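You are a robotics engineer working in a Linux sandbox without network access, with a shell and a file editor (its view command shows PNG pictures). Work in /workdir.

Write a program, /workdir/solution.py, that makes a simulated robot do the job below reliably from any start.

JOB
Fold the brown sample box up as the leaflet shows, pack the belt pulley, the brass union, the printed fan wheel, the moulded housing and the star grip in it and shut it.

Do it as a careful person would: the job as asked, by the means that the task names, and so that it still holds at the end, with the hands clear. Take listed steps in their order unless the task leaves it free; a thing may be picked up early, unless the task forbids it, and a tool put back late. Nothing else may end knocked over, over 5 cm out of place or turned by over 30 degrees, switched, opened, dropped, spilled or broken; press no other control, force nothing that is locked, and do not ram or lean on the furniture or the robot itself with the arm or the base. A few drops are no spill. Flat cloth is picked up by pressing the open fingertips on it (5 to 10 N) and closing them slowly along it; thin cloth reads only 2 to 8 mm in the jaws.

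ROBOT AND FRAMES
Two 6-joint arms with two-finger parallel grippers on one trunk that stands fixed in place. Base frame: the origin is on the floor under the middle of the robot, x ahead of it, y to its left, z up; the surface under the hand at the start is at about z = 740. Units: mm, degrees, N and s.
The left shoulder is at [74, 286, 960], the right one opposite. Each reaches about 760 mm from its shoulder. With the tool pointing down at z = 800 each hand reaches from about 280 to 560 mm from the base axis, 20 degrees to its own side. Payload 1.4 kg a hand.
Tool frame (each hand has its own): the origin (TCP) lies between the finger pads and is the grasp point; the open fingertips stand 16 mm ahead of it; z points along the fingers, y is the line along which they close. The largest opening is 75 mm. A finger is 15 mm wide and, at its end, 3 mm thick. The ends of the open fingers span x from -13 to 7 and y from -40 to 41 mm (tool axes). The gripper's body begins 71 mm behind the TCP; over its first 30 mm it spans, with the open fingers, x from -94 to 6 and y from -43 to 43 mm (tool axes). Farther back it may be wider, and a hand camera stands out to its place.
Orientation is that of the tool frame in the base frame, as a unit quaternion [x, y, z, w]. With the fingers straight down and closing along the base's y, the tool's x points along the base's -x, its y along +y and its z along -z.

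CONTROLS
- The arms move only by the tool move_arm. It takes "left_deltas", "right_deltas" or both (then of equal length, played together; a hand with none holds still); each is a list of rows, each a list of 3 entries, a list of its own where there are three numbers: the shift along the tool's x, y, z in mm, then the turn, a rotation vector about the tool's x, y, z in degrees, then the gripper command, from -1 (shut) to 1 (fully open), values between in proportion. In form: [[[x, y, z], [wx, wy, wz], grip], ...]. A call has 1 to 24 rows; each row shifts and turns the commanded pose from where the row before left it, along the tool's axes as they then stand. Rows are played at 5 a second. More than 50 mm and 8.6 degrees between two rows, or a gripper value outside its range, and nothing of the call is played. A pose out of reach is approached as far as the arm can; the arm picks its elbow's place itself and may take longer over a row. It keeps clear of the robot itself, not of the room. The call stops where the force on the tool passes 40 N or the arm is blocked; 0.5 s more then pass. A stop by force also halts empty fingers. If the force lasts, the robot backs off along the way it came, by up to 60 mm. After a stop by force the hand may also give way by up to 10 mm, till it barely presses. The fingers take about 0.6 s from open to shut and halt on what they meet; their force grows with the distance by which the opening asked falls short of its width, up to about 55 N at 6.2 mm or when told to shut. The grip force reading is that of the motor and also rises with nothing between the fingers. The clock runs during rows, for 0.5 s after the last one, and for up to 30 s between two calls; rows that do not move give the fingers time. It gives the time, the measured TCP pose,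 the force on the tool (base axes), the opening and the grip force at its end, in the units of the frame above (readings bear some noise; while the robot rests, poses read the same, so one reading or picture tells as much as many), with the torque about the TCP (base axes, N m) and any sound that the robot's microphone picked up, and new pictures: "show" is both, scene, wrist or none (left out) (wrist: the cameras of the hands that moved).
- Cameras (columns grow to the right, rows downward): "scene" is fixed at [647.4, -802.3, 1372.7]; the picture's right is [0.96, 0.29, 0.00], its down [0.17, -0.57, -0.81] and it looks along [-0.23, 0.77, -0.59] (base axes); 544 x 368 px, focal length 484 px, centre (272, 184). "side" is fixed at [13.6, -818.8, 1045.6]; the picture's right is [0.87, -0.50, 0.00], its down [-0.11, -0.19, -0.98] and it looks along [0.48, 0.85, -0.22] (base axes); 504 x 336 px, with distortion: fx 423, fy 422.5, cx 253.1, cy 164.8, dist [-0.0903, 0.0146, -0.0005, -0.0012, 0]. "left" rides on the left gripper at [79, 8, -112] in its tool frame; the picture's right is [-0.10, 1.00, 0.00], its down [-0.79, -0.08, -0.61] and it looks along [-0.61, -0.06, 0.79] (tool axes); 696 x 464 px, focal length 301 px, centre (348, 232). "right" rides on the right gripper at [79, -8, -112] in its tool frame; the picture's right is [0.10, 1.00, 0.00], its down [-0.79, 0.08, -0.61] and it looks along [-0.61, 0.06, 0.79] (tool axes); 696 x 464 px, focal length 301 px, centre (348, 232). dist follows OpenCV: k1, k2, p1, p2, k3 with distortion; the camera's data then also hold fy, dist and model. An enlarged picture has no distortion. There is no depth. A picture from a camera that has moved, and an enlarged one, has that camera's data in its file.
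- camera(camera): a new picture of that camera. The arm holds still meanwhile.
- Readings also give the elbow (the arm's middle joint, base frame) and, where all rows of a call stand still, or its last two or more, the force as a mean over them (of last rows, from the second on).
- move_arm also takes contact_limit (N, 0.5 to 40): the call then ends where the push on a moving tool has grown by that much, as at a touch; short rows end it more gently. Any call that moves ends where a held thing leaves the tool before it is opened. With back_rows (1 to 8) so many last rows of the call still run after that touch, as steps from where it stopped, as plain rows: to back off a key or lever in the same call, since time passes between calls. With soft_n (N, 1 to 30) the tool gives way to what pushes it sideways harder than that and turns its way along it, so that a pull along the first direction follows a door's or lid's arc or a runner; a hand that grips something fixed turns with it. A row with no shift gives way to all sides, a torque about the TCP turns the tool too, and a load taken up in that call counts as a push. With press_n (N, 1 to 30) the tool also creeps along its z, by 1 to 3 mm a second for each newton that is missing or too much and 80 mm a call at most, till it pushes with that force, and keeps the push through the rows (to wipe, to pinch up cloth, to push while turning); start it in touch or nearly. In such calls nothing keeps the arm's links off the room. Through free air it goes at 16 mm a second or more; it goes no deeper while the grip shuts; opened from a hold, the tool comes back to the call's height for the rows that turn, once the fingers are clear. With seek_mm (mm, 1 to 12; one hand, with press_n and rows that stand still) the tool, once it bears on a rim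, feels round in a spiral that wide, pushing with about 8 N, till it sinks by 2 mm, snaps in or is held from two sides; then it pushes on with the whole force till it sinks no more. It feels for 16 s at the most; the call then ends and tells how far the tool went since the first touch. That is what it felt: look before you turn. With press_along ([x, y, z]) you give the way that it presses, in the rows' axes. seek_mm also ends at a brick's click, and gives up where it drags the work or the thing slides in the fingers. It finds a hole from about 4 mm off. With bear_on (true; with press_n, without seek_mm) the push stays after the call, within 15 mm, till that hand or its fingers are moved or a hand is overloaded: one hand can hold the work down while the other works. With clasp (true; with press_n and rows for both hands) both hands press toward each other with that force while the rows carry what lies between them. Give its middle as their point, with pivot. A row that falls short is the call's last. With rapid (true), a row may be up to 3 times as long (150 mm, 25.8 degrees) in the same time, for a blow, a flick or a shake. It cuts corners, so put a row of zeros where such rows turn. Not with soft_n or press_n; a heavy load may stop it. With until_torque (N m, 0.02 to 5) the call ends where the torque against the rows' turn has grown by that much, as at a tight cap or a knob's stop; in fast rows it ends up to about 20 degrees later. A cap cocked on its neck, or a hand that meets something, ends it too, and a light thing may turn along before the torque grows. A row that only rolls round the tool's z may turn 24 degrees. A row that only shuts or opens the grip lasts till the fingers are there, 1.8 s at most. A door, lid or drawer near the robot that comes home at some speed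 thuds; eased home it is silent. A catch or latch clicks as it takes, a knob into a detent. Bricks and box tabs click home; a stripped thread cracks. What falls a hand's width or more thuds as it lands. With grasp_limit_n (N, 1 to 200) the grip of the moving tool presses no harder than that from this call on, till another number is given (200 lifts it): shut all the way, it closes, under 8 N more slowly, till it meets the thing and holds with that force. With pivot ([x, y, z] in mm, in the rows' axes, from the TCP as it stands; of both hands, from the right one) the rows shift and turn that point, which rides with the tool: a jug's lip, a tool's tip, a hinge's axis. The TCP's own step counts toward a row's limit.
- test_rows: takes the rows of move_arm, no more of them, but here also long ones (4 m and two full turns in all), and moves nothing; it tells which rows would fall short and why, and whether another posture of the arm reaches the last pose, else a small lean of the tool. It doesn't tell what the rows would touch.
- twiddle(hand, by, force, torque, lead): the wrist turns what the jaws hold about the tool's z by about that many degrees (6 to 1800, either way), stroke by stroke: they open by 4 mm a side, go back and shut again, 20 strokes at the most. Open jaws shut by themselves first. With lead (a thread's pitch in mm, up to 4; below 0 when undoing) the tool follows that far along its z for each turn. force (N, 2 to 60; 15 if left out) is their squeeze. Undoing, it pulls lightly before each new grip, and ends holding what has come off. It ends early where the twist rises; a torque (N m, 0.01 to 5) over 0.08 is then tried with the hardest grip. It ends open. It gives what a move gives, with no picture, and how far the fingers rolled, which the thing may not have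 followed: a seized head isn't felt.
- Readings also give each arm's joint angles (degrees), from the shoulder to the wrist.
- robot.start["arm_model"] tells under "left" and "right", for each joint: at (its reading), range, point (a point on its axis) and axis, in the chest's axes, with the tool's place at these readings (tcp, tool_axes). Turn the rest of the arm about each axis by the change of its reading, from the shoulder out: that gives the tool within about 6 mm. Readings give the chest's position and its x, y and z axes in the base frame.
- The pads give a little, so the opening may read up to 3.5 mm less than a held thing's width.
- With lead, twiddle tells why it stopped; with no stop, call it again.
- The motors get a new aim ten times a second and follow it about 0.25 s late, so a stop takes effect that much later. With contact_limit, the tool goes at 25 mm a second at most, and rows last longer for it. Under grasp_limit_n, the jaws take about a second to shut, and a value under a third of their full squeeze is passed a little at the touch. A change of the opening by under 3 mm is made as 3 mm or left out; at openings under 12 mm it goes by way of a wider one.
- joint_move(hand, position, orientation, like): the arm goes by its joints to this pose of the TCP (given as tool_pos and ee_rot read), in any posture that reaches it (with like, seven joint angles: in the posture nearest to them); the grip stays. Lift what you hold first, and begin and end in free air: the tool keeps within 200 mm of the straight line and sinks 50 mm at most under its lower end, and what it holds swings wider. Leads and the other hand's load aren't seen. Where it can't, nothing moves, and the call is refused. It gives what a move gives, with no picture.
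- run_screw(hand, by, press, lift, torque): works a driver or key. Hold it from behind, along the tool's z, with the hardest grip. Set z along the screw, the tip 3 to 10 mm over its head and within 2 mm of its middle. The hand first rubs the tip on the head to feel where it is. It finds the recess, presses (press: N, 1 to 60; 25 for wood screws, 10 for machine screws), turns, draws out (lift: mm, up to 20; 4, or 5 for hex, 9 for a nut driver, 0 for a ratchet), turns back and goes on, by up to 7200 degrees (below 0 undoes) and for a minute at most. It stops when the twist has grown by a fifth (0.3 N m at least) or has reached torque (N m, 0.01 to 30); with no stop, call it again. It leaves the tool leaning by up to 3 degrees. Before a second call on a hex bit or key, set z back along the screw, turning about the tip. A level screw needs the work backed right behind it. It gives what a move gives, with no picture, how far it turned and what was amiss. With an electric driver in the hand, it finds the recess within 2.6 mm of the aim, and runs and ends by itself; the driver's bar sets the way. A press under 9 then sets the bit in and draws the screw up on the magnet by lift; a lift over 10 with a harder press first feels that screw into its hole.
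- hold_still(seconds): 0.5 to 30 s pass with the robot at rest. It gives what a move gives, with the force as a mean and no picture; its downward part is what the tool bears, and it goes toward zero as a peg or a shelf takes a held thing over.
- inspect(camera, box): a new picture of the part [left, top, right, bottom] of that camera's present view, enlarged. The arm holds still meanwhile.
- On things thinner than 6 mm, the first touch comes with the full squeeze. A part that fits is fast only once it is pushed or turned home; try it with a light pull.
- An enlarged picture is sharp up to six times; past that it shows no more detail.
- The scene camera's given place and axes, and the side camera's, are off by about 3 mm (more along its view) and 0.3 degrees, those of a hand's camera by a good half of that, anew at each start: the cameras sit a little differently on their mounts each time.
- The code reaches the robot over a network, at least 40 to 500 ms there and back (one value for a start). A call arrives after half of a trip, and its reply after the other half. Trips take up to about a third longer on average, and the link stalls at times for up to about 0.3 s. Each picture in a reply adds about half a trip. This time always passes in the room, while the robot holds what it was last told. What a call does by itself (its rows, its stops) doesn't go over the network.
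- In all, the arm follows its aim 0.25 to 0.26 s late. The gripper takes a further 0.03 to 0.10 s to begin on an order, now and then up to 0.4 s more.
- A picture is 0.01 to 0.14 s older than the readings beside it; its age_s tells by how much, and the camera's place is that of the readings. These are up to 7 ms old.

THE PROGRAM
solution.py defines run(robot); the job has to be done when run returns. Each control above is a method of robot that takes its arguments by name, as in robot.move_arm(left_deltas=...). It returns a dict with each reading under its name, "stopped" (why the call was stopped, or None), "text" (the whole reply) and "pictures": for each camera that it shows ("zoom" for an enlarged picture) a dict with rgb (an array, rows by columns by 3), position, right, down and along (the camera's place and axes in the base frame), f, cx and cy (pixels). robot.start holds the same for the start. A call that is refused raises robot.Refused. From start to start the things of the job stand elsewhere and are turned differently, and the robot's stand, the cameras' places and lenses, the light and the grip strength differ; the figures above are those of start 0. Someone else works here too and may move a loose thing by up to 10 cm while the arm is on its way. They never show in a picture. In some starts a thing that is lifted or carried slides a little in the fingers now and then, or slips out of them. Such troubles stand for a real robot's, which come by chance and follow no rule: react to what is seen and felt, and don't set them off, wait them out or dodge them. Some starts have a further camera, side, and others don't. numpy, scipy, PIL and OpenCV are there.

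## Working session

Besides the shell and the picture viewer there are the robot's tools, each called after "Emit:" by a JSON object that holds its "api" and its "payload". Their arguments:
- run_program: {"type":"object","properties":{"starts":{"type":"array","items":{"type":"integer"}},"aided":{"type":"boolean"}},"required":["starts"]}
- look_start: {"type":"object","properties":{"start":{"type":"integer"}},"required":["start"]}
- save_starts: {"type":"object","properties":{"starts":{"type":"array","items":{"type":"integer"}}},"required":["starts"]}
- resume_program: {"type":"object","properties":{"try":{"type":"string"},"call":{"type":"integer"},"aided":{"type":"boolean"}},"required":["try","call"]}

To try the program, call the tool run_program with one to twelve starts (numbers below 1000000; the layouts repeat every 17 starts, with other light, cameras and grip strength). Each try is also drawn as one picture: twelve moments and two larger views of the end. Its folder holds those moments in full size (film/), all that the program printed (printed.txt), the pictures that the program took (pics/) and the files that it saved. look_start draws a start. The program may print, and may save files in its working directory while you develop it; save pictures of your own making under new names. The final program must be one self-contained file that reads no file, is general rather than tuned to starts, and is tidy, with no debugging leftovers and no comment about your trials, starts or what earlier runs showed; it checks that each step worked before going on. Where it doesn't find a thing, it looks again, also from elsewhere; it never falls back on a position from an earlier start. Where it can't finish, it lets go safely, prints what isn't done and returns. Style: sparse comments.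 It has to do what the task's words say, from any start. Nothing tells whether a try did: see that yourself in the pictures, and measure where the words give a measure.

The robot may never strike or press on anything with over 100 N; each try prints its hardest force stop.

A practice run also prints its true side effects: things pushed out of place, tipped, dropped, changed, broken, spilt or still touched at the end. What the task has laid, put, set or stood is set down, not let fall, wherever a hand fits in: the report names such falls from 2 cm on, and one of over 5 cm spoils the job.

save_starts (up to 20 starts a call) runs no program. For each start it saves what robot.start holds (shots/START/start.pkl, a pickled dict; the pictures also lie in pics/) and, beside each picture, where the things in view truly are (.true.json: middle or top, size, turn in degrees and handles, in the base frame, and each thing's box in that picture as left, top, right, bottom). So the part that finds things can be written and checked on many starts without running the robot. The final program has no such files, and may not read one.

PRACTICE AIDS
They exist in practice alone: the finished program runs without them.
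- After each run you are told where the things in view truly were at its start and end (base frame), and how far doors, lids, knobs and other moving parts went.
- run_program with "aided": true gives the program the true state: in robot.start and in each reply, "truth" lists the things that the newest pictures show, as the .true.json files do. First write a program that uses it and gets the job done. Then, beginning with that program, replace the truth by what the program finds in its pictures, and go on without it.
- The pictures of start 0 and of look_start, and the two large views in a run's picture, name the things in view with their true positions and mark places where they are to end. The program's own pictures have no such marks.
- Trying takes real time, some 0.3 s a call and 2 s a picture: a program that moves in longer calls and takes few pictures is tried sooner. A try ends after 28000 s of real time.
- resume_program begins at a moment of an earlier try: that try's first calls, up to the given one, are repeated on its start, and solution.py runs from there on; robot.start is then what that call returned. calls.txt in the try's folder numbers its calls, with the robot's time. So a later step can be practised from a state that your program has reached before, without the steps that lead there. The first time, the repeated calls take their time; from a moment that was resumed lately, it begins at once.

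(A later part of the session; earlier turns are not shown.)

```bash
cd /workdir && cat src/b_model.py src/c_see.py
```

```text
# ---------------------------------------------------------------- box
# Box frame: x from the front wall to the lid, y to the left, origin under the middle of the floor.

def mirrored(half):
    return half + [(u, -v) for u, v in half[::-1]]


def panels():
    """name: (parent, outline when flat); the outline's closing edge is the crease."""
    P = {'floor': (None, mirrored([(-69, 91.3), (69, 91.3)])),
         'front': ('floor', mirrored([(-69, 92.7), (-114.5, 92.7)])),
         'top': ('front', mirrored([(-114.5, 88.8), (-121.3, 88.8)])),
         'inner': ('top', mirrored([(-121.3, 89.1), (-163.9, 85.7), (-163.9, 67.5), (-166.9, 65.5),
                                    (-166.9, 34), (-163.9, 32)])),
         'back': ('floor', mirrored([(69, 92.4), (114.5, 92.4)])),
         'lid': ('back', mirrored([(114.5, 87.5), (242, 87.5)])),
         'tuck': ('lid', mirrored([(242, 82.9), (280.4, 71.4)]))}
    half = {'side': ('floor', [(-66.3, 91.3), (-66.3, 136.9), (66.3, 136.9), (66.3, 91.3)]),
            'front ear': ('side', [(-66.3, 94.4), (-124.3, 94.4), (-124.3, 124.9), (-104, 134.9), (-66.3, 134.9)]),
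            'back ear': ('side', [(66.3, 94.4), (119.3, 94.4), (119.3, 124.8), (100, 134.9), (66.3, 134.9)]),
            'wing': ('lid', [(121.3, 86), (123, 94.5), (127.5, 101.5), (135, 108.7), (147, 116.8), (162, 124.4),
                             (223, 124.4), (237.3, 86)])}
    for k, s in SIGN.items():
        for name, (parent, points) in half.items():
            P[f'{k} {name}'] = (f'{k} side' if parent == 'side' else parent, [(u, s * v) for u, v in points])
    return {n: (parent, A([(u, v, HALF_CARD) for u, v in points])) for n, (parent, points) in P.items()}


HALF_CARD = 1.4
PANELS = panels()
FLAPS = list(PANELS)[1:]
CREASES = {}
for _name in FLAPS:
    _rim = PANELS[_name][1]
    _axis = unit(_rim[-1] - _rim[0])
    CREASES[_name] = (_axis * np.sign(np.cross(_axis, _rim.mean(0) - _rim[0])[2]), _rim[0])


def folded(angles):
    """Each panel's move away from its flat place."""
    F = {'floor': np.eye(4)}
    for n in FLAPS:
        F[n] = F[PANELS[n][0]] @ about(CREASES[n][0], angles[n], CREASES[n][1])
    return F


def flap_frame(name, angles):
    """Origin in the middle of the crease, x toward the free edge, z the way it folds."""
    axis, rim = CREASES[name][0], PANELS[name][1]
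    return folded(angles)[name] @ pose(np.stack([np.cross(Z, axis), -axis, Z], 1), (rim[0] + rim[-1]) / 2)


def rim_points():
    rows = []
    for i, name in enumerate(FLAPS):
        rim = PANELS[name][1]
        spin = np.sign(np.cross(rim, np.roll(rim, -1, 0))[:, 2].sum())
        for j, (a, b) in enumerate(zip(rim, np.roll(rim, -1, 0))):
            crease = j == len(rim) - 1
            shared = any(PANELS[c][0] == name and abs(np.cross(CREASES[c][0], [a, b] - CREASES[c][1])).max() < 2
                         for c in FLAPS)
            length = np.linalg.norm(b - a)
            if length > 8 and not shared:
                d = (b - a) / length
                rows += [(a + d * t, d, spin * np.cross(d, Z), i, crease)
                         for t in np.linspace(2.5, length - 2.5, max(2, int(length / 4)))]
    return [A(column) for column in zip(*rows)]


RIM, RIM_ALONG, RIM_OUT, RIM_FLAP, RIM_CREASE = rim_points()


# ---------------------------------------------------------------- seeing

CARD_TINT, TABLE_TINT = .05, -.1


def project(pic, P):
    return P[..., :2] / np.maximum(P[..., 2:], 5) * pic['f'] + [pic['cx'] - .5, pic['cy'] - .5]


def sample(image, m):
    m = m.astype(np.float32)
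    return cv2.remap(image, m[..., 0], m[..., 1], cv2.INTER_LINEAR, borderValue=np.nan)


def fingertip(pic, guess):
    """The pixel where a finger's outline has narrowed to 8 px."""
    u, v = np.round(guess).astype(int)
    patch = pic['rgb'][v - 16:v + 16, u - 20:u + 21].mean(2)
    lo, hi = np.percentile(patch, [4, 70])
    dark = cv2.resize(patch, None, fx=4, fy=4) < (lo + hi) / 2
    width = dark.sum(1) / 4
    i = np.argmax(width >= 8)
    if hi < 2 * lo + 20 or width[:8].any() or not 0 < i < 110:
        return None
    rows = np.arange(i - 4, i + 5)
    column = np.nonzero(dark[rows])[1].mean()
    row = np.polyval(np.polyfit(width[rows], rows, 1), 8)
    return A([u - 20, v - 16]) + (A([column, row]) - 1.5) / 4


class View:
    """One hand camera picture with the joint angles at which it was taken."""

    def __init__(self, k, pic, tool, q):
        self.k, self.pic, self.q = k, pic, q
        self.mount = inv(tool) @ hand(pic['position'], pic['along'], pic['right'], (0, 0, 0))
        self.rgb = cv2.GaussianBlur(pic['rgb'].astype(np.float32), (0, 0), .6)
        self.light = self.rgb.mean(2)
        self.red = self.rgb[..., 0] - self.rgb[..., 1]
        self.tint = self.red / (self.light + 10)

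    def silhouette(self, C, F, scale=1):
        h, w = self.light.shape
        mask = np.zeros((h // scale, w // scale), np.uint8)
        for name, (_, rim) in PANELS.items():
            P = at(C @ F[name], rim)
            if P[:, 2].max() > 20:
                m = (project(self.pic, P) + .5) / scale - .5
                cv2.fillPoly(mask, [np.round(np.clip(m, -2e4, 2e4) * 8).astype(np.int32)], 1, shift=3)
        return mask


class World:
    """Kalman filter over both arms' errors (base, joints, camera mount), the box's pose and its creases."""
    ARM = {'left': 0, 'right': 18}
    BOX = 36
    FLAP = {name: 42 + i for i, name in enumerate(FLAPS)}

    def __init__(self, table):
        arm = [8, 5, 1.5, .2, .4, .01, .8, .5, .6, 2.5, 2.5, 2.5, 1.2, 1.2, 3, .15, .15, .15]
        self.x = np.zeros(42 + len(FLAPS))
        for k, i in self.ARM.items():
            self.x[i:i + 9] = [-2, 0, -.4, .17 * SIGN[k], -.95, 0, 0, .5, -.25]
        self.x[self.BOX + 2] = table
        self.P = np.diag(A(arm * 2 + [30, 30, .3, .01, .01, 10] + [.05] * len(FLAPS)) ** 2)
        self.last = {}
        self.play = dict.fromkeys(FLAPS, 0)

    def base(self, k, x):
        origin = pose(None, (60, 300 * SIGN[k], 960))
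        return origin @ twist(x[self.ARM[k]:]) @ inv(origin)

    def tool(self, k, q, x=None):
        x = self.x if x is None else x
        i = self.ARM[k]
        return self.base(k, x) @ fk(k, q + x[i + 6:i + 12])

    def joints(self, k, M):
        i = self.ARM[k]
        q = ik(k, inv(self.base(k, self.x)) @ M)[0] - self.x[i + 6:i + 12]
        return q - sag(k, q)

    def camera(self, view, x=None):
        x = self.x if x is None else x
        return self.tool(view.k, view.q, x) @ view.mount @ twist(x[self.ARM[view.k] + 12:])

    def box(self, x=None):
        b = (self.x if x is None else x)[self.BOX:]
        return pose(rot(Z, b[5]) @ rot(Y, b[4]) @ rot(X, b[3]), b[:3])

    def angles(self, x=None):
        return dict(zip(FLAPS, (self.x if x is None else x)[42:]))

    def angle(self, name):
        return self.x[self.FLAP[name]]

    def reset(self, i, value, spread):
        self.x[i] = value
        self.P[i], self.P[:, i] = 0, 0
        self.P[i, i] = spread ** 2

    def expect(self, name, value, spread):
        self.reset(self.FLAP[name], value, spread)
        self.play[name] = 1.5 * spread

    def place(self, B):
        self.x[self.BOX:self.BOX + 2] = B[:2, 3]
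        self.x[self.BOX + 5] = np.degrees(np.arctan2(B[1, 0], B[0, 0]))

    def loosen(self, mm, deg):
        for j, spread in ((0, mm), (1, mm), (5, deg)):
            self.P[self.BOX + j, self.BOX + j] += spread ** 2

    def fit_mount(self, view):
        s, i = SIGN[view.k], self.ARM[view.k] + 12
        for mark in ([5, -38.9 * s, 14], [5.05, 39.4 * s, 14]):
            def pixel(d):
                return project(view.pic, at(inv(view.mount @ twist(d)), mark))
            d = self.x[i:i + 6]
            seen = fingertip(view.pic, pixel(d))
            if seen is not None:
                H = np.zeros((2, len(self.x)))
                H[:, i:i + 6] = A([pixel(d + e * .01) - pixel(d) for e in np.eye(6)]).T / .01
                S, miss = H @ self.P @ H.T + np.eye(2) * .3, seen - pixel(d)
                if miss @ np.linalg.solve(S, miss) < 14:
                    K = self.P @ H.T @ np.linalg.inv(S)
                    self.x, self.P = self.x + K @ miss, self.P - K @ H @ self.P

    def outline(self, view, x):
        """Points on the box's outline: pixels, outward normals, and how they move with x and with camera play."""
        def seen_from(y):
            return inv(self.camera(view, y)) @ self.box(y)
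        C, F = seen_from(x), folded(self.angles(x))
        M = A([C @ F[n] for n in FLAPS])[RIM_FLAP]
        R = M[:, :3, :3]
        P, along, out = (np.einsum('nij,nj->ni', R, v) for v in (RIM, RIM_ALONG, RIM_OUT))
        P += M[:, :3, 3]
        across = np.cross(P, along)
        across /= np.linalg.norm(across, axis=1)[:, None]
        across *= np.sign((across * out).sum(1))[:, None]
        rise = abs((across * R[:, :, 2]).sum(1))
        P += across * (HALF_CARD * np.where(RIM_CREASE, 1, rise * np.where((P * out).sum(1) < 0, .2, 1)))[:, None]
        m = project(view.pic, P)
        normal = across[:, :2] / np.linalg.norm(across[:, :2], axis=1)[:, None]
        mask = view.silhouette(C, F).astype(np.float32)
        px = view.pic['f'] / np.maximum(P[:, 2], 5)
        beyond = sample(mask, m[:, None] + normal[:, None] * (A([2, 4])[None] + .6 * px[:, None])[..., None])
        keep = (P[:, 2] > 25) & (beyond.sum(1) == 0)
        P, m, normal, px, flap = P[keep], m[keep], normal[keep], px[keep], RIM_FLAP[keep]
        grad = np.c_[normal, -(normal * P[:, :2]).sum(1) / P[:, 2]] * px[:, None]
        play = np.c_[grad, np.radians(np.cross(P, grad))]
        J = np.zeros((len(P), len(x)))
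        for j in [*range(self.ARM[view.k], self.ARM[view.k] + 18), *range(self.BOX, self.BOX + 6)]:
            D = seen_from(x + np.eye(len(x))[j] * .01) @ inv(C)
            J[:, j] = play @ np.r_[D[:3, 3], turn_of(D)] / .01
        for i, name in enumerate(FLAPS):
            rows = flap == i
            while name != 'floor':
                axis, point = (C @ F[name])[:3, :3] @ CREASES[name][0], at(C @ F[name], CREASES[name][1])
                J[rows, self.FLAP[name]] = play[rows] @ np.r_[np.radians(np.cross(point, axis)), axis]
                name = PANELS[name][0]
        return m, normal, px, np.c_[J, play], flap

    @staticmethod
    def edges(view, m, normal, reach):
        """How far along each normal the picture turns from card to table."""
        ts = np.arange(-reach.max() - 3, reach.max() + 3.1, .5)
        S = m[:, None] + normal[:, None] * ts[None, :, None]
        tint, red = sample(view.tint, S), sample(view.red, S)
        fall = np.nan_to_num(red[:, 4:-8] - red[:, 8:-4])
        far = abs(ts[6:-6]) / reach[:, None]
        score = np.where((tint[:, :-12] > CARD_TINT) & (tint[:, 12:] < TABLE_TINT) & (far <= 1), fall * (1 - .3 * far), 0)
        k = score.argmax(1)
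        window = red[np.arange(len(k))[:, None], k[:, None] + np.arange(13)]
        share = np.clip((window - window[:, -1:]) / (window[:, :1] - window[:, -1:] + 1e-6), 0, 1)
        return np.nan_to_num(ts[k] + .5 * (share.sum(1) - .5)), score.max(1) > 4

    def fit(self, view, spread, start):
        """Fits the outline. Gives the state, its covariance, and for each flap the points for and against."""
        n = len(self.x)
        prior = np.zeros((n + 6, n + 6))
        prior[:n, :n], prior[n:, n:] = spread, np.diag(A([.3, .3, .3, .05, .05, .05]) ** 2)
        know, d, P = np.linalg.inv(prior), np.r_[start, np.zeros(6)], prior
        for shrink in (1, .6, .35, .2, .1, .05, 0, 0):
            m, normal, px, J, flap = self.outline(view, self.x + d[:n])
            if len(m) < 10:
                return self.x, self.P, np.zeros((2, len(FLAPS)), int)
            m += normal * (J[:, n:] @ d[n:])[:, None]
            reach = np.clip(3 * np.sqrt((J @ (shrink ** 2 * prior + (shrink < 1) * P) * J).sum(1)), 3, 45)
            off, found = self.edges(view, m, normal, reach)
            noise, step = .4 + (.45 * px) ** 2, np.zeros(n + 6)
            for soft in (reach / 2, reach / 4, reach / 6):
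                miss = off - J @ step
                w = found / noise / (1 + (miss / np.maximum(soft, .5 + .15 * px)) ** 2) ** 2
                P = np.linalg.inv(know + J.T @ (J * w[:, None]))
                step = P @ (J.T @ (w * off) - know @ d)
            d += step
        good = found & (abs(off - J @ step) < .8 + .4 * px)
        inside, outside = (sample(view.tint, (m + normal * (J @ step + s * (1.5 + px))[:, None])[None])[0] for s in (-1, 1))
        bad = (inside < TABLE_TINT) | (outside > CARD_TINT)
        votes = A([np.bincount(flap[rows], minlength=len(FLAPS)) for rows in (good, bad & ~good)])
        return self.x + d[:n], (P + P.T)[:n, :n] / 2, votes

    def update(self, view):
        """Takes a picture in, looking farther afield if it disagrees. Gives each flap's points for and against."""
        i, n = self.ARM[view.k] + 6, len(self.x)
        moved = np.minimum(abs(view.q - self.last.get(view.k, view.q)), 60)
        self.P[range(i, i + 6), range(i, i + 6)] += A([.03, .03, .03, .08, .08, .08]) ** 2 * moved / 30
        self.last[view.k] = view.q
        loose = np.zeros(n)
        loose[self.BOX:] = [8, 8, 0, 0, 0, 3] + [self.play[name] for name in FLAPS]
        chance, best = np.random.default_rng(0), None
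        for attempt in range(7):
            spread = self.P + np.diag(loose ** 2) * min(attempt, 2) ** 2 / 2
            x, P, votes = self.fit(view, spread, chance.normal(0, 1.2 * loose) * (attempt > 2))
            score = votes[0].sum() - votes[1].sum() - 6 * (attempt > 0)
            if best is None or score > best[0]:
                best = score, x, P, votes
            if best[3][1].sum() < 3 + .05 * best[3][0].sum():
                break
        _, x, P, votes = best
        if votes[0].sum() > 15 + 2 * votes[1].sum():
            self.x, self.P = x, P
        return votes


def table_in(rgb):
    """Which pixels show the green table."""
    light = rgb.mean(2) + 10
    green, tint = (rgb[..., 1] - rgb[..., ::2].mean(2)) / light, (rgb[..., 0] - rgb[..., 1]) / light
    sure = (green > .1) & (tint < -.15)
    return (green > .45 * (np.median(green[sure]) if sure.any() else .25)) & (tint < -.06)


def camera_pose(pic):
    return hand(pic['position'], pic['along'], pic['right'], (0, 0, 0))


def search_box(shots, angles, guess, mm, deg):
    """The box's pose near the guess that best covers the card in the (picture, camera pose) pairs, and how well."""
    F, P = folded(angles), []
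    for name, (_, rim) in PANELS.items():
        grid = np.mgrid[-170:290:17, -136:140:17].reshape(2, -1).T.astype(float)
        inside = [p for p in grid if cv2.pointPolygonTest(rim[:, :2].astype(np.float32), tuple(p), False) > 0]
        P += [at(F[name], [*p, HALF_CARD]) for p in inside]
    maps = []
    for pic, C in shots:
        rgb = cv2.GaussianBlur(pic['rgb'].astype(np.float32), (0, 0), .8)
        light = rgb.mean(2) + 10
        card = (rgb[..., 0] - rgb[..., 1] > CARD_TINT * light) & (rgb[..., 1] - rgb[..., 2] > .1 * light)
        maps.append((card - table_in(rgb).astype(np.float32), pic, inv(C)))
    for count in (13, 4, 4):
        shifts = np.stack(np.meshgrid(*[np.linspace(-mm, mm, 2 * count + 1)] * 2, [0]), -1).reshape(-1, 1, 3)
        best = -np.inf, guess
        for turn in np.linspace(-deg, deg, count + 1 + count % 2):
            B = guess @ pose(rot(Z, turn))
            Q = at(B, P) + shifts
            score = sum(np.nan_to_num(sample(kind, project(pic, at(C, Q)))).mean(1) for kind, pic, C in maps)
            best = max(best, (score.max(), pose(None, shifts[score.argmax(), 0]) @ B), key=lambda pair: pair[0])
        guess, mm, deg = best[1], 1.5 * mm / count, 2.5 * deg / count
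    return guess, best[0]


def footprint(pic, C, pixels, heights):
    """The outline that a thing showing these pixels can have at both heights."""
    rays = np.c_[(pixels + .5 - [pic['cx'], pic['cy']]) / pic['f'], np.ones(len(pixels))] @ C[:3, :3].T
    if rays[:, 2].max() > -.3:
        return None
    cuts = [cv2.convexHull((C[:2, 3] + rays[:, :2] * (z - C[2, 3]) / rays[:, 2:]).astype(np.float32)) for z in heights]
    area, shared = cv2.intersectConvexConvex(*cuts)
    return shared[:, 0] if area > 250 else None


def find_parts(pic, C, table, hidden=None):
    """Outlines, in the base frame, of the small things that stand free on the table."""
    other = ~table_in(cv2.GaussianBlur(pic['rgb'].astype(np.float32), (0, 0), .8))
    if hidden is not None:
        other &= ~hidden
    other = cv2.morphologyEx(other.astype(np.uint8), cv2.MORPH_OPEN, np.ones((3, 3), np.uint8))
    outlines = []
    for contour in cv2.findContours(other, cv2.RETR_EXTERNAL, cv2.CHAIN_APPROX_SIMPLE)[0]:
        pixels = contour[:, 0]
        if pixels.min() > 1 and (pixels.max(0) < A(other.shape[::-1]) - 2).all():
            outline = footprint(pic, C, pixels, (table + 2, table + 16))
            if outline is not None and 14 < min(cv2.minAreaRect(outline)[1]) and max(cv2.minAreaRect(outline)[1]) < 56:
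                outlines.append(outline)
    return outlines
```

```bash
cd /workdir && cat src/d_move.py && sed -n 1,260p src/f_job.py
```

```text
# ---------------------------------------------------------------- moving

class Way:
    """A true tool pose to pass, with the push (at the tool point pt) and the twist to be exerted there."""

    def __init__(self, M, width=None, push=(0, 0, 0), pt=TIP, torque=(0, 0, 0), speed=30, swing=False):
        self.M, self.width, self.speed, self.swing = M, width, speed, swing
        self.push, self.pt, self.torque = A(push, float), A(pt, float), A(torque, float)

    def but(self, **changes):
        return Way(**{**vars(self), **changes})

    def moved(self, D, **changes):
        return self.but(M=D @ self.M, **changes)

    def shifted(self, d, **changes):
        return self.moved(pose(None, d), **changes)

    def seen_from(self, B):
        return self.moved(B, push=B[:3, :3] @ self.push, torque=B[:3, :3] @ self.torque)

    def load(self, k, q):
        joints, M = chain(k, q)
        p = at(M, self.pt)
        return A([axis @ (np.cross(p - J[:3, 3], self.push) / 1000 + self.torque) for axis, J in joints])


class Hands:
    def __init__(self, robot, world):
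        self.robot, self.world, self.reply = robot, world, robot.start
        self.sent = {k: self.reading(k) for k in SIGN}
        self.width = {k: self.reply[k + '_width'] for k in SIGN}
        self.drift = {k: np.zeros(6) for k in SIGN}
        self.aim = {k: ik(k, self.sent[k])[0] for k in SIGN}
        self.load = {k: np.zeros(6) for k in SIGN}
        self.clicks, self.limit = 0, 200

    def reading(self, k):
        return pose(Rotation.from_quat(self.reply[k + '_ee_rot']).as_matrix(), self.reply[k + '_tool_pos'])

    def joints(self, k):
        q = ik(k, self.reading(k))[0]
        return q + sag(k, q) + .08 * (q - ik(k, self.sent[k])[0]) - [.1 * self.drift[k][0], 0, 0, 0, 0, 0]

    def where(self, k):
        return self.world.tool(k, self.joints(k))

    def bearing(self, k):
        """The force that the hand exerts."""
        return -A(self.reply[k + '_ft_force'])

    def view(self, k):
        pic = self.reply['pictures'].get(k) or self.robot.camera(camera=k)['pictures'][k]
        return View(k, pic, self.reading(k), self.joints(k))

    def leg(self, k, way):
        """The way from the present aim as a function of 0..1, and the rows it needs."""
        q0, q1, load0 = self.aim[k], self.world.joints(k, way.M), self.load[k]
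        M0, M1, load1 = fk(k, q0), fk(k, q1), way.load(k, q1)

        def point(t):
            q = q0 + (q1 - q0) * t if way.swing else ik(k, blend(M0, M1, t, way.pt))[0]
            return q, load0 + (load1 - load0) * t
        marks = [fk(k, q + load / STIFF) for q, load in map(point, np.linspace(0, 1, 7))]
        steps = [inv(a) @ b for a, b in zip(marks, marks[1:])]
        need = 6 * max(max(np.linalg.norm(D[:3, 3]) / way.speed,
                           np.linalg.norm(turn_of(D)) / min(7.2, 1.5 + way.speed / 3)) for D in steps)
        return point, max(1, int(np.ceil(need)))

    def move(self, plan, rest=0, look=False, **options):
        """plan: for each hand a list of ways, played leg by leg together. False if the arm was stopped."""
        plan = {k: ways if isinstance(ways, list) else [ways] for k, ways in plan.items()}
        rows = {k: [] for k in plan}
        for i in range(max(map(len, plan.values()))):
            ways = {k: ways[min(i, len(ways) - 1)] for k, ways in plan.items()}
            legs = {k: self.leg(k, way) for k, way in ways.items()}
            n = max(need for _, need in legs.values())
            for k, way in ways.items():
                first = self.width[k]
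                change = 0 if way.width is None else way.width - first
                stages = max(1, abs(change) // 3.5)
                for j in range(n):
                    self.width[k] = first + change * np.ceil(stages * (j + 1) / n) / stages
                    q, self.load[k] = legs[k][0]((j + 1) / n)
                    self.drift[k] = np.clip(self.drift[k] + (q - self.aim[k]) / .3, -1, 1)
                    self.aim[k] = q
                    q = q + 1.08 * self.load[k] / STIFF + FRICTION * self.drift[k]
                    rows[k].append((fk(k, np.clip(q, *LIMITS)), self.width[k]))
        return self.play({k: r + r[-1:] * (3 if look else rest) for k, r in rows.items()}, look, **options)

    def squeeze(self, k, force):
        self.width[k], self.limit = 0, force
        self.send({k: [(self.sent[k], 0)] * 4})

    def commanded(self, k):
        """The commanded pose as the motors' effort gives it away."""
        q = ik(k, self.reading(k))[0]
        effort = Way(None, push=self.bearing(k), pt=np.zeros(3), torque=-A(self.reply[k + '_ft_torque']))
        return fk(k, q + effort.load(k, q) / STIFF)

    def send(self, rows, **options):
        for k in rows:
            options[k + '_deltas'] = []
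            for M, width in rows[k]:
                D = inv(self.sent[k]) @ M
                d = np.r_[D[:3, 3], turn_of(D)]
                d /= max(1, np.linalg.norm(d[:3]) / 49, np.linalg.norm(d[3:]) / 8.5)
                self.sent[k] = self.sent[k] @ twist(d)
                options[k + '_deltas'].append([d[:3].tolist(), d[3:].tolist(), float(np.clip(width / 37.5 - 1, -1, 1))])
        self.reply = self.robot.move_arm(grasp_limit_n=self.limit, **options)
        self.clicks += str(self.reply.get('heard')).count('click')
        spy_sent(self)  #D

    def play(self, rows, look, carrying=False):
        """Plays the rows, taking up the thread again where the controller has cut in."""
        done, total, patience = 0, max(map(len, rows.values())), 4
        while done < total:
            last = done + 24 >= total
            self.send({k: r[done:done + 24] for k, r in rows.items()}, **({'show': 'wrist'} if look and last else {}))
            stop = self.reply['stopped']
            if stop:
                for k in SIGN:
                    if k in rows or apart(self.commanded(k), self.reading(k)) < apart(self.commanded(k), self.sent[k]) - 5:
                        self.sent[k] = self.reading(k)
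                patience -= 1
                if carrying or 'left the tool' not in stop or patience < 0:
                    for k in rows:
                        self.aim[k], self.load[k] = ik(k, self.sent[k])[0], np.zeros(6)
                    return False
                done = min(done + int(re.search(r'row (\d+)', stop)[1]) - 1, max(0, total - 3))
                continue
            done += 24
            for k in rows:
                if re.search(k + ' hand out of reach', self.reply['text']):
                    self.sent[k] = self.commanded(k)
                    if last and patience > 3:
                        rows, done, total, patience = {k: r[-1:] * 4 for k, r in rows.items()}, 0, 4, 3
        return True


# ---------------------------------------------------------------- the job

def touching(R, F, r, s, length, half=200, apart=0, y=0):
    """The pose, and the tool point, at which the finger at y touches the outside of the flap F with its tip at (r, s)."""
    points = finger_points(2 * abs(y))
    points = points[points[:, 1] * y >= 0]
    M = pose(R, at(F, [r, s, 0]) - R @ (TIP + Y * y))
    P = at(inv(F) @ M, points)
    i = np.argmax(np.where((P[:, 0] < length) & (abs(P[:, 1]) < half), P[:, 2], -np.inf))
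    return pose(None, -F[:3, 2] * (P[i, 2] + HALF_CARD + apart)) @ M, points[i]


def facing(z, x):
    return hand((0, 0, 0), z, x)[:3, :3]


def inward(k, dip):
    """Fingers pointing from that hand's side toward the middle, the camera toward the robot."""
    return facing(lean(-90 * SIGN[k], dip), -X)


def tip_at(R, p, width=0, push=(0, 0, 0), pt=TIP, **more):
    return Way(pose(R, p - R @ pt), width, push, pt, **more)


def legs(*steps):
    return {k: [step[k] for step in steps] for k in steps[0]}


class Job:
    def __init__(self, robot):
        self.robot = robot
        self.world = World(740)
        self.hands = Hands(robot, self.world)
        self.middle = 0
        self.views = {}
        self.parts = []
        self.spots = [(-22, 50), (-22, -50), (-22, 0), (30, 25), (30, -25)]

    def go(self, plan, frame=None, **options):
        B = self.world.box() if frame is None else frame
        plan = {k: [w.seen_from(B) for w in (ways if isinstance(ways, list) else [ways])] for k, ways in plan.items()}
        audit(self, plan)  #D
        if not self.hands.move(plan, **options):
            raise Failed('the arm was stopped')
        if options.get('look'):
            for k in plan:
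                self.look(k)

    def track(self, *steps):
        """Goes step by step, making up for what the soft arms have given way."""
        lead = dict.fromkeys(steps[0], np.zeros(3))
        for step in steps:
            self.go({k: way.shifted(lead[k]) for k, way in step.items()}, rest=1)
            for k, way in step.items():
                lag = at(way.M, way.pt) - at(self.here(k).M, way.pt)
                lead[k] = np.clip(lead[k] + .8 * lag, -20, 20)
            print('  track', *[I(v) for v in lead.values()], *self.robot.a('left wing', 'right wing'))  #D

    def travel(self, plan, ceiling=75, frame=None, **options):
        """Takes the hands over the box, and round each other, to these ways."""
        B = self.world.box() if frame is None else frame
        starts = {k: self.hands.where(k) for k in SIGN}
        ends = {k: plan[k].seen_from(B) if k in plan else Way(starts[k]) for k in SIGN}

        def between(k, t, out):
            q = ik(k, starts[k])[0] * (1 - t) + ik(k, ends[k].M)[0] * t
            p = at(starts[k], TIP) * (1 - t) + at(ends[k].M, TIP) * t
            if k in plan:
                p = A([p[0], p[1] + SIGN[k] * out * sin(180 * t), max(p[2], B[2, 3] + ceiling)])
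            way = tip_at(fk(k, q)[:3, :3], p, ends[k].width if t else None, speed=40)
            home = unit([60 - p[0], 300 * SIGN[k] - p[1], 0])
            return way.shifted(home * max(0, 6 - 1.1 * ik(k, way.M)[1]))
        for out in range(0, 151, 30):
            gaps = [gap(*(between(k, t, out).M for k in SIGN)) for t in np.linspace(0, 1, 13)]
            if min(gaps[1:-1]) > min(35, gaps[0], gaps[-1]) - 1:
                break
        self.go({k: [between(k, t, out) for t in (0, .25, .5, .75, 1)] + [ends[k]] for k in plan}, np.eye(4), **options)

    def look(self, k):
        view = self.views[k] = self.hands.view(k)
        before = spy_look(self, view)  #D
        if self.hands.reply[k + '_width'] > 74:
            self.world.fit_mount(view)
        good = self.world.update(view)
        spy_looked(self, view, before, good)  #D
        return good

    def here(self, k):
        return Way(inv(self.world.box()) @ self.hands.where(k))

    def flap(self, name, angle):
        return flap_frame(name, {**self.world.angles(), name: angle})

    def survey(self, stations):
        frame = pose(None, np.clip(self.world.box()[:3, 3], [340, -70, 0], [450, 70, 2000]))
        for p, z, x in stations:
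            self.go({k: Way(hand(A(p) * [1, s, 1], z * [1, s, 1], A(x) * [1, s, 1]), 75, swing=True, speed=40)
                     for k, s in SIGN.items()}, frame, look=True)

    def parts_seen(self, k):
        view = self.views[k]
        C = self.world.camera(view)
        box = view.silhouette(inv(C) @ self.world.box(), folded(self.world.angles()))
        return find_parts(view.pic, C, self.world.box()[2, 3], cv2.dilate(box, np.ones((9, 9))) > 0)

    def calibrate(self):
        pic = self.robot.start['pictures']['scene']
        B, cover = search_box([(pic, camera_pose(pic))], self.world.angles(), pose(None, (400, 0, 740)), 260, 60)
        self.world.place(B)
        self.parts = find_parts(pic, camera_pose(pic), B[2, 3])
        self.survey([([-60, 150, 170], lean(-20, 85), [-1, .3, 0]), ([-20, 150, 110], lean(-80, 60), [0, 1, 0]),
                     ([-20, 145, 130], lean(0, 72), [-.25, 1, 0]), ([0, 110, 90], lean(-60, 70), [0, -1, 0])])
        self.scan(*SIGN)
        self.parts += [p for k in SIGN for p in self.parts_seen(k)]
        rep(self, 'calibrated')  #D
        print('parts', *[I(p.mean(0)) + ',' for p in self.parts])  #D

    def scan(self, *hands, x=370, y=280):
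        """Looks down on the table beside the box."""
        self.go({k: Way(hand([x, y * SIGN[k], 900], lean(-90 * SIGN[k], 85), -X + Y * SIGN[k] * .3), 75, swing=True, speed=40)
                 for k in hands}, np.eye(4), look=True)

    def straighten(self):
        B = self.world.box()
        ys = A([-500, 500] + [p[:, 1].mean() for p in self.parts if 200 < p[:, 0].mean() < 620])
        left, right = ys[ys > B[1, 3]].min(), ys[ys < B[1, 3]].max()
        middle = (left + right) / 2
        goal = pose(None, (380, np.clip(0, min(right + 210, middle), max(left - 210, middle)), B[2, 3]))
        self.middle = goal[1, 3]
        u = np.clip(370 - B[0, 3], -50, 50)
        spots = {k: A([u, 110 * s, 2.8]) for k, s in SIGN.items()}

        def ways(frame, up=0, press=0, drag=0, **more):
            slide = {k: unit(at(goal, p) - at(B, p) + 1e-6) for k, p in spots.items()}
            return {k: tip_at(inward(k, 65), at(frame, p) + Z * up, 0, slide[k] * drag - Z * press, **more) for k, p in spots.items()}
        self.go(legs(ways(B, 35, swing=True), ways(B, speed=10), ways(B, 0, 6, speed=10)), np.eye(4))
        self.go(legs(*[ways(blend(B, goal, t, np.zeros(3)), 0, 6, 1.8, speed=10) for t in (.02, .25, .5, .75, 1)],
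                     ways(goal, 0, 6), ways(goal, speed=10), ways(goal, 40)), np.eye(4))
        self.world.place(goal)
        self.world.loosen(15, 5)
        self.survey([([0, 130, 110], lean(-75, 70), [-1, 0, 0]), ([-30, 150, 90], lean(-60, 80), [-.3, 1, 0])])
        rep(self, 'straight')  #D

    def hold(self, k, u, v, push=(0, 0, -15), dip=52, R=None):
        """Ways that put a fingertip on flat card and press it to the table."""
        R, p = inward(k, dip) if R is None else R, A([u, v, 4.4])
        return [tip_at(R, p + Z * 55), tip_at(R, p, speed=10), tip_at(R, p, push=push, speed=10)]

    def let_up(self, k, rise=45):
        way = self.here(k)
        return [way.but(speed=8), way.shifted(Z * 12, speed=5), way.shifted(Z * rise)]

    def tip_by_edge(self, k):
        """Lifts the blank by the friction of one pad on its edge, till the far side wall keeps a bend."""
        o, s = OTHER[k], SIGN[k]
        R = inward(k, 83)
        pad = A([0, 35 * np.sign(R[1, 1] * s), 16])
        crease = A([30, -s * 91.3, HALF_CARD])

        def edge(angle, out=0, up=0, press=0, down=0, **more):
            T = rot(X, s * angle)
            lift = (.2 + 1.3 * min(angle / 12, 1)) * (press > 0) - down
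            return tip_at(R, crease + T @ [0, s * (228.2 + out), up - HALF_CARD], 70, T @ [0, -s * press, lift], pad, **more)
        hold = self.hold(o, 30, -s * 116, (0, 2 * s, -15))
        self.travel({o: hold[0], k: edge(0, 8, 30)}, look=True)
        self.go({o: hold[1:], k: [edge(0, 5, 6, speed=10), edge(0, 5, down=2, speed=5)]})
        self.go({k: edge(0, press=5.5, down=2, speed=6)}, rest=1)
        rep(self, 'in', k, pad)  #D
        self.go({k: [edge(0, press=5.5, speed=4), edge(3, press=5.5, speed=4), edge(12, press=5.5, speed=8), edge(22, press=5.5, speed=8), edge(32, press=5.5, speed=8)]})
        rep(self, 'top', k, pad, [f'{o} side', f'{o} wing'], zoom=([0, 0, 50], 330))  #D
        self.go({k: [edge(22, press=4, speed=10), edge(13, press=4, down=1.3, speed=10), edge(12, speed=8), edge(12, 12, speed=8)]})
        self.go({o: self.let_up(o), k: edge(12, 20, 20)})
        self.world.loosen(4, 2)
        self.world.expect(f'{o} side', 12, 5)
        self.world.expect(f'{o} wing', 8, 5)
        rep(self, 'set', names=[f'{o} side', f'{o} wing'])  #D

    def sweep_side(self, k, top=150):
        o, s, name = OTHER[k], SIGN[k], f'{k} side'

        def under(angle, gap=0, force=4, **more):
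            dip = np.interp(angle, [15, 90, 150], [55, 78, 88])
            F = self.flap(name, angle)
            M, pt = touching(inward(k, dip), F, np.interp(angle, [15, 60], [41, 36]), 0, 45.6, apart=gap)
            slant = max(0, dip - 4 - angle)
            push = rot(X, s * slant) @ F[:3, 2] * force / cos(slant)
            return Way(pose(None, Z * max(0, 2 - at(M, TIP)[2])) @ M, 0, push, pt, **more)
        hold = self.hold(o, 0, -s * 15, (0, s * 1.5, -16))
        self.travel({o: hold[0], k: tip_at(inward(k, 55), [0, s * 150, 40])}, look=True)
        start = self.world.angle(name)
        self.go({o: hold[1:], k: [tip_at(inward(k, 55), [0, s * 144, 10], speed=10), tip_at(inward(k, 55), [0, s * 144, 2], push=-Z, speed=6)]})
        self.go({k: under(start, force=0, speed=5).but(push=-Z)}, rest=1)
        rep(self, 'under', k, names=[name], zoom=([0, s * 130, 10], 90))  #D
        self.go({k: [under(a, speed=6) for a in np.linspace(start + 4, 60, 5)]})
        rep(self, 'a60', k, names=[name])  #D
        self.go({k: [under(a, force=3.5, speed=8) for a in np.linspace(75, top, 7)]}, rest=2)
        rep(self, f'a{top}', k, names=[name], zoom=([0, s * 70, 10], 150))  #D
        self.go({k: [under(a, force=0, speed=15) for a in (130, 110, 90, 70)] + [under(70, 5, 0).shifted(Z * 50)]})
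        self.go({o: self.let_up(o)})
        self.world.loosen(3, 2)
        self.world.expect(name, 75, 4)
        rep(self, 'rest', names=[name])  #D

    def tip_by_wall(self, k, name, hold, top=34, u=20, rake=15):
        """Lifts the box by a side wall till the flap that the other hand holds down keeps a bend."""
        o, wall = OTHER[k], f'{k} side'
        axis, point = CREASES[name]

        def grip(angle=0, width=0, out=0, force=0, **more):
            F = self.flap(wall, self.world.angle(wall))
            M = hand(at(F, [22 + out, 0, 0]) + X * u, X * sin(rake) - F[:3, 0] * cos(rake), -X)
            D = about(axis, -angle, point)
            lever = at(D @ M, TIP) - point
            lift = np.cross(lever, axis)
            return Way(D @ M, width, lift * force * 260 / (lift @ lift), **more)
        self.travel({o: hold[0], k: grip(0, 40, 50)}, look=True)
        self.go({o: hold[1:], k: [grip(0, 40, speed=12), grip(0, 40)]})
        self.go({k: grip()}, rest=2)
        self.go({k: [grip(a * top, force=1, speed=8) for a in (.35, .7, 1)]})
        rep(self, 'top', k, names=[name, wall], zoom=([0, 0, 50], 330))  #D
        self.go({k: grip(.55 * top, speed=8)})
        self.go({o: self.let_up(o)})
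        self.go({k: [grip(0, speed=8), grip(0), grip(0, 40), grip(0, 40), grip(0, 40, 55)]})
        self.world.loosen(4, 2)
        self.world.expect(name, .55 * (top - 12), 4)
        rep(self, 'set', names=[name, wall])  #D

    def turn_ear(self, k, end):
        name = f'{k} {end} ear'
        first, top, rest = (30, 114, 58) if end == 'front' else (0, 138, 73)

        def grip(angle, width=0, out=0, **more):
            F = self.flap(name, angle)
            up = F[:3, 1] * np.sign(F[2, 1])
            return Way(hand(at(F, [42, 0, 0]) + up * (out - 4), -up, -F[:3, 0]), width, **more)
        self.travel({k: grip(first, 60, 50)})
        self.go({k: [grip(first, 60, speed=12), grip(first)]}, rest=1)
        rep(self, f'{end} ear', k, names=[name, f'{k} side'])  #D
        self.go({k: [grip(a, speed=14) for a in np.linspace(first, top, 6)[1:]]}, rest=1)
        rep(self, 'top', k, names=[name, f'{k} side'], zoom=([0, SIGN[k] * 70, 20], 200))  #D
        self.go({k: [grip(a, speed=15) for a in np.linspace(top, rest, 4)[1:]] + [grip(rest, 24), grip(rest, 24), grip(rest, 24, 50)]})
        self.world.expect(name, rest, 5)
        rep(self, 'rest', names=[name, f'{k} side'])  #D

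    def fold_ears(self, k):
        o, s = OTHER[k], SIGN[k]
        hold = self.hold(o, -20, -s * 25, (0, 0, -10), 60)
        self.travel({o: hold[0], k: tip_at(inward(k, 75), [-10, s * 120, 90], 75)}, look=True)
        self.go({o: hold[1:]})
        for end in ('front', 'back'):
            self.turn_ear(k, end)
        self.go({o: self.let_up(o, 70)})

    def tip_front(self):
        self.tip_by_wall('left', 'front', self.hold('right', -106, -22, (1, 0, -15), R=facing(lean(50, 68), -Y)), 55, 5, -10)

    def roll_front(self):
```

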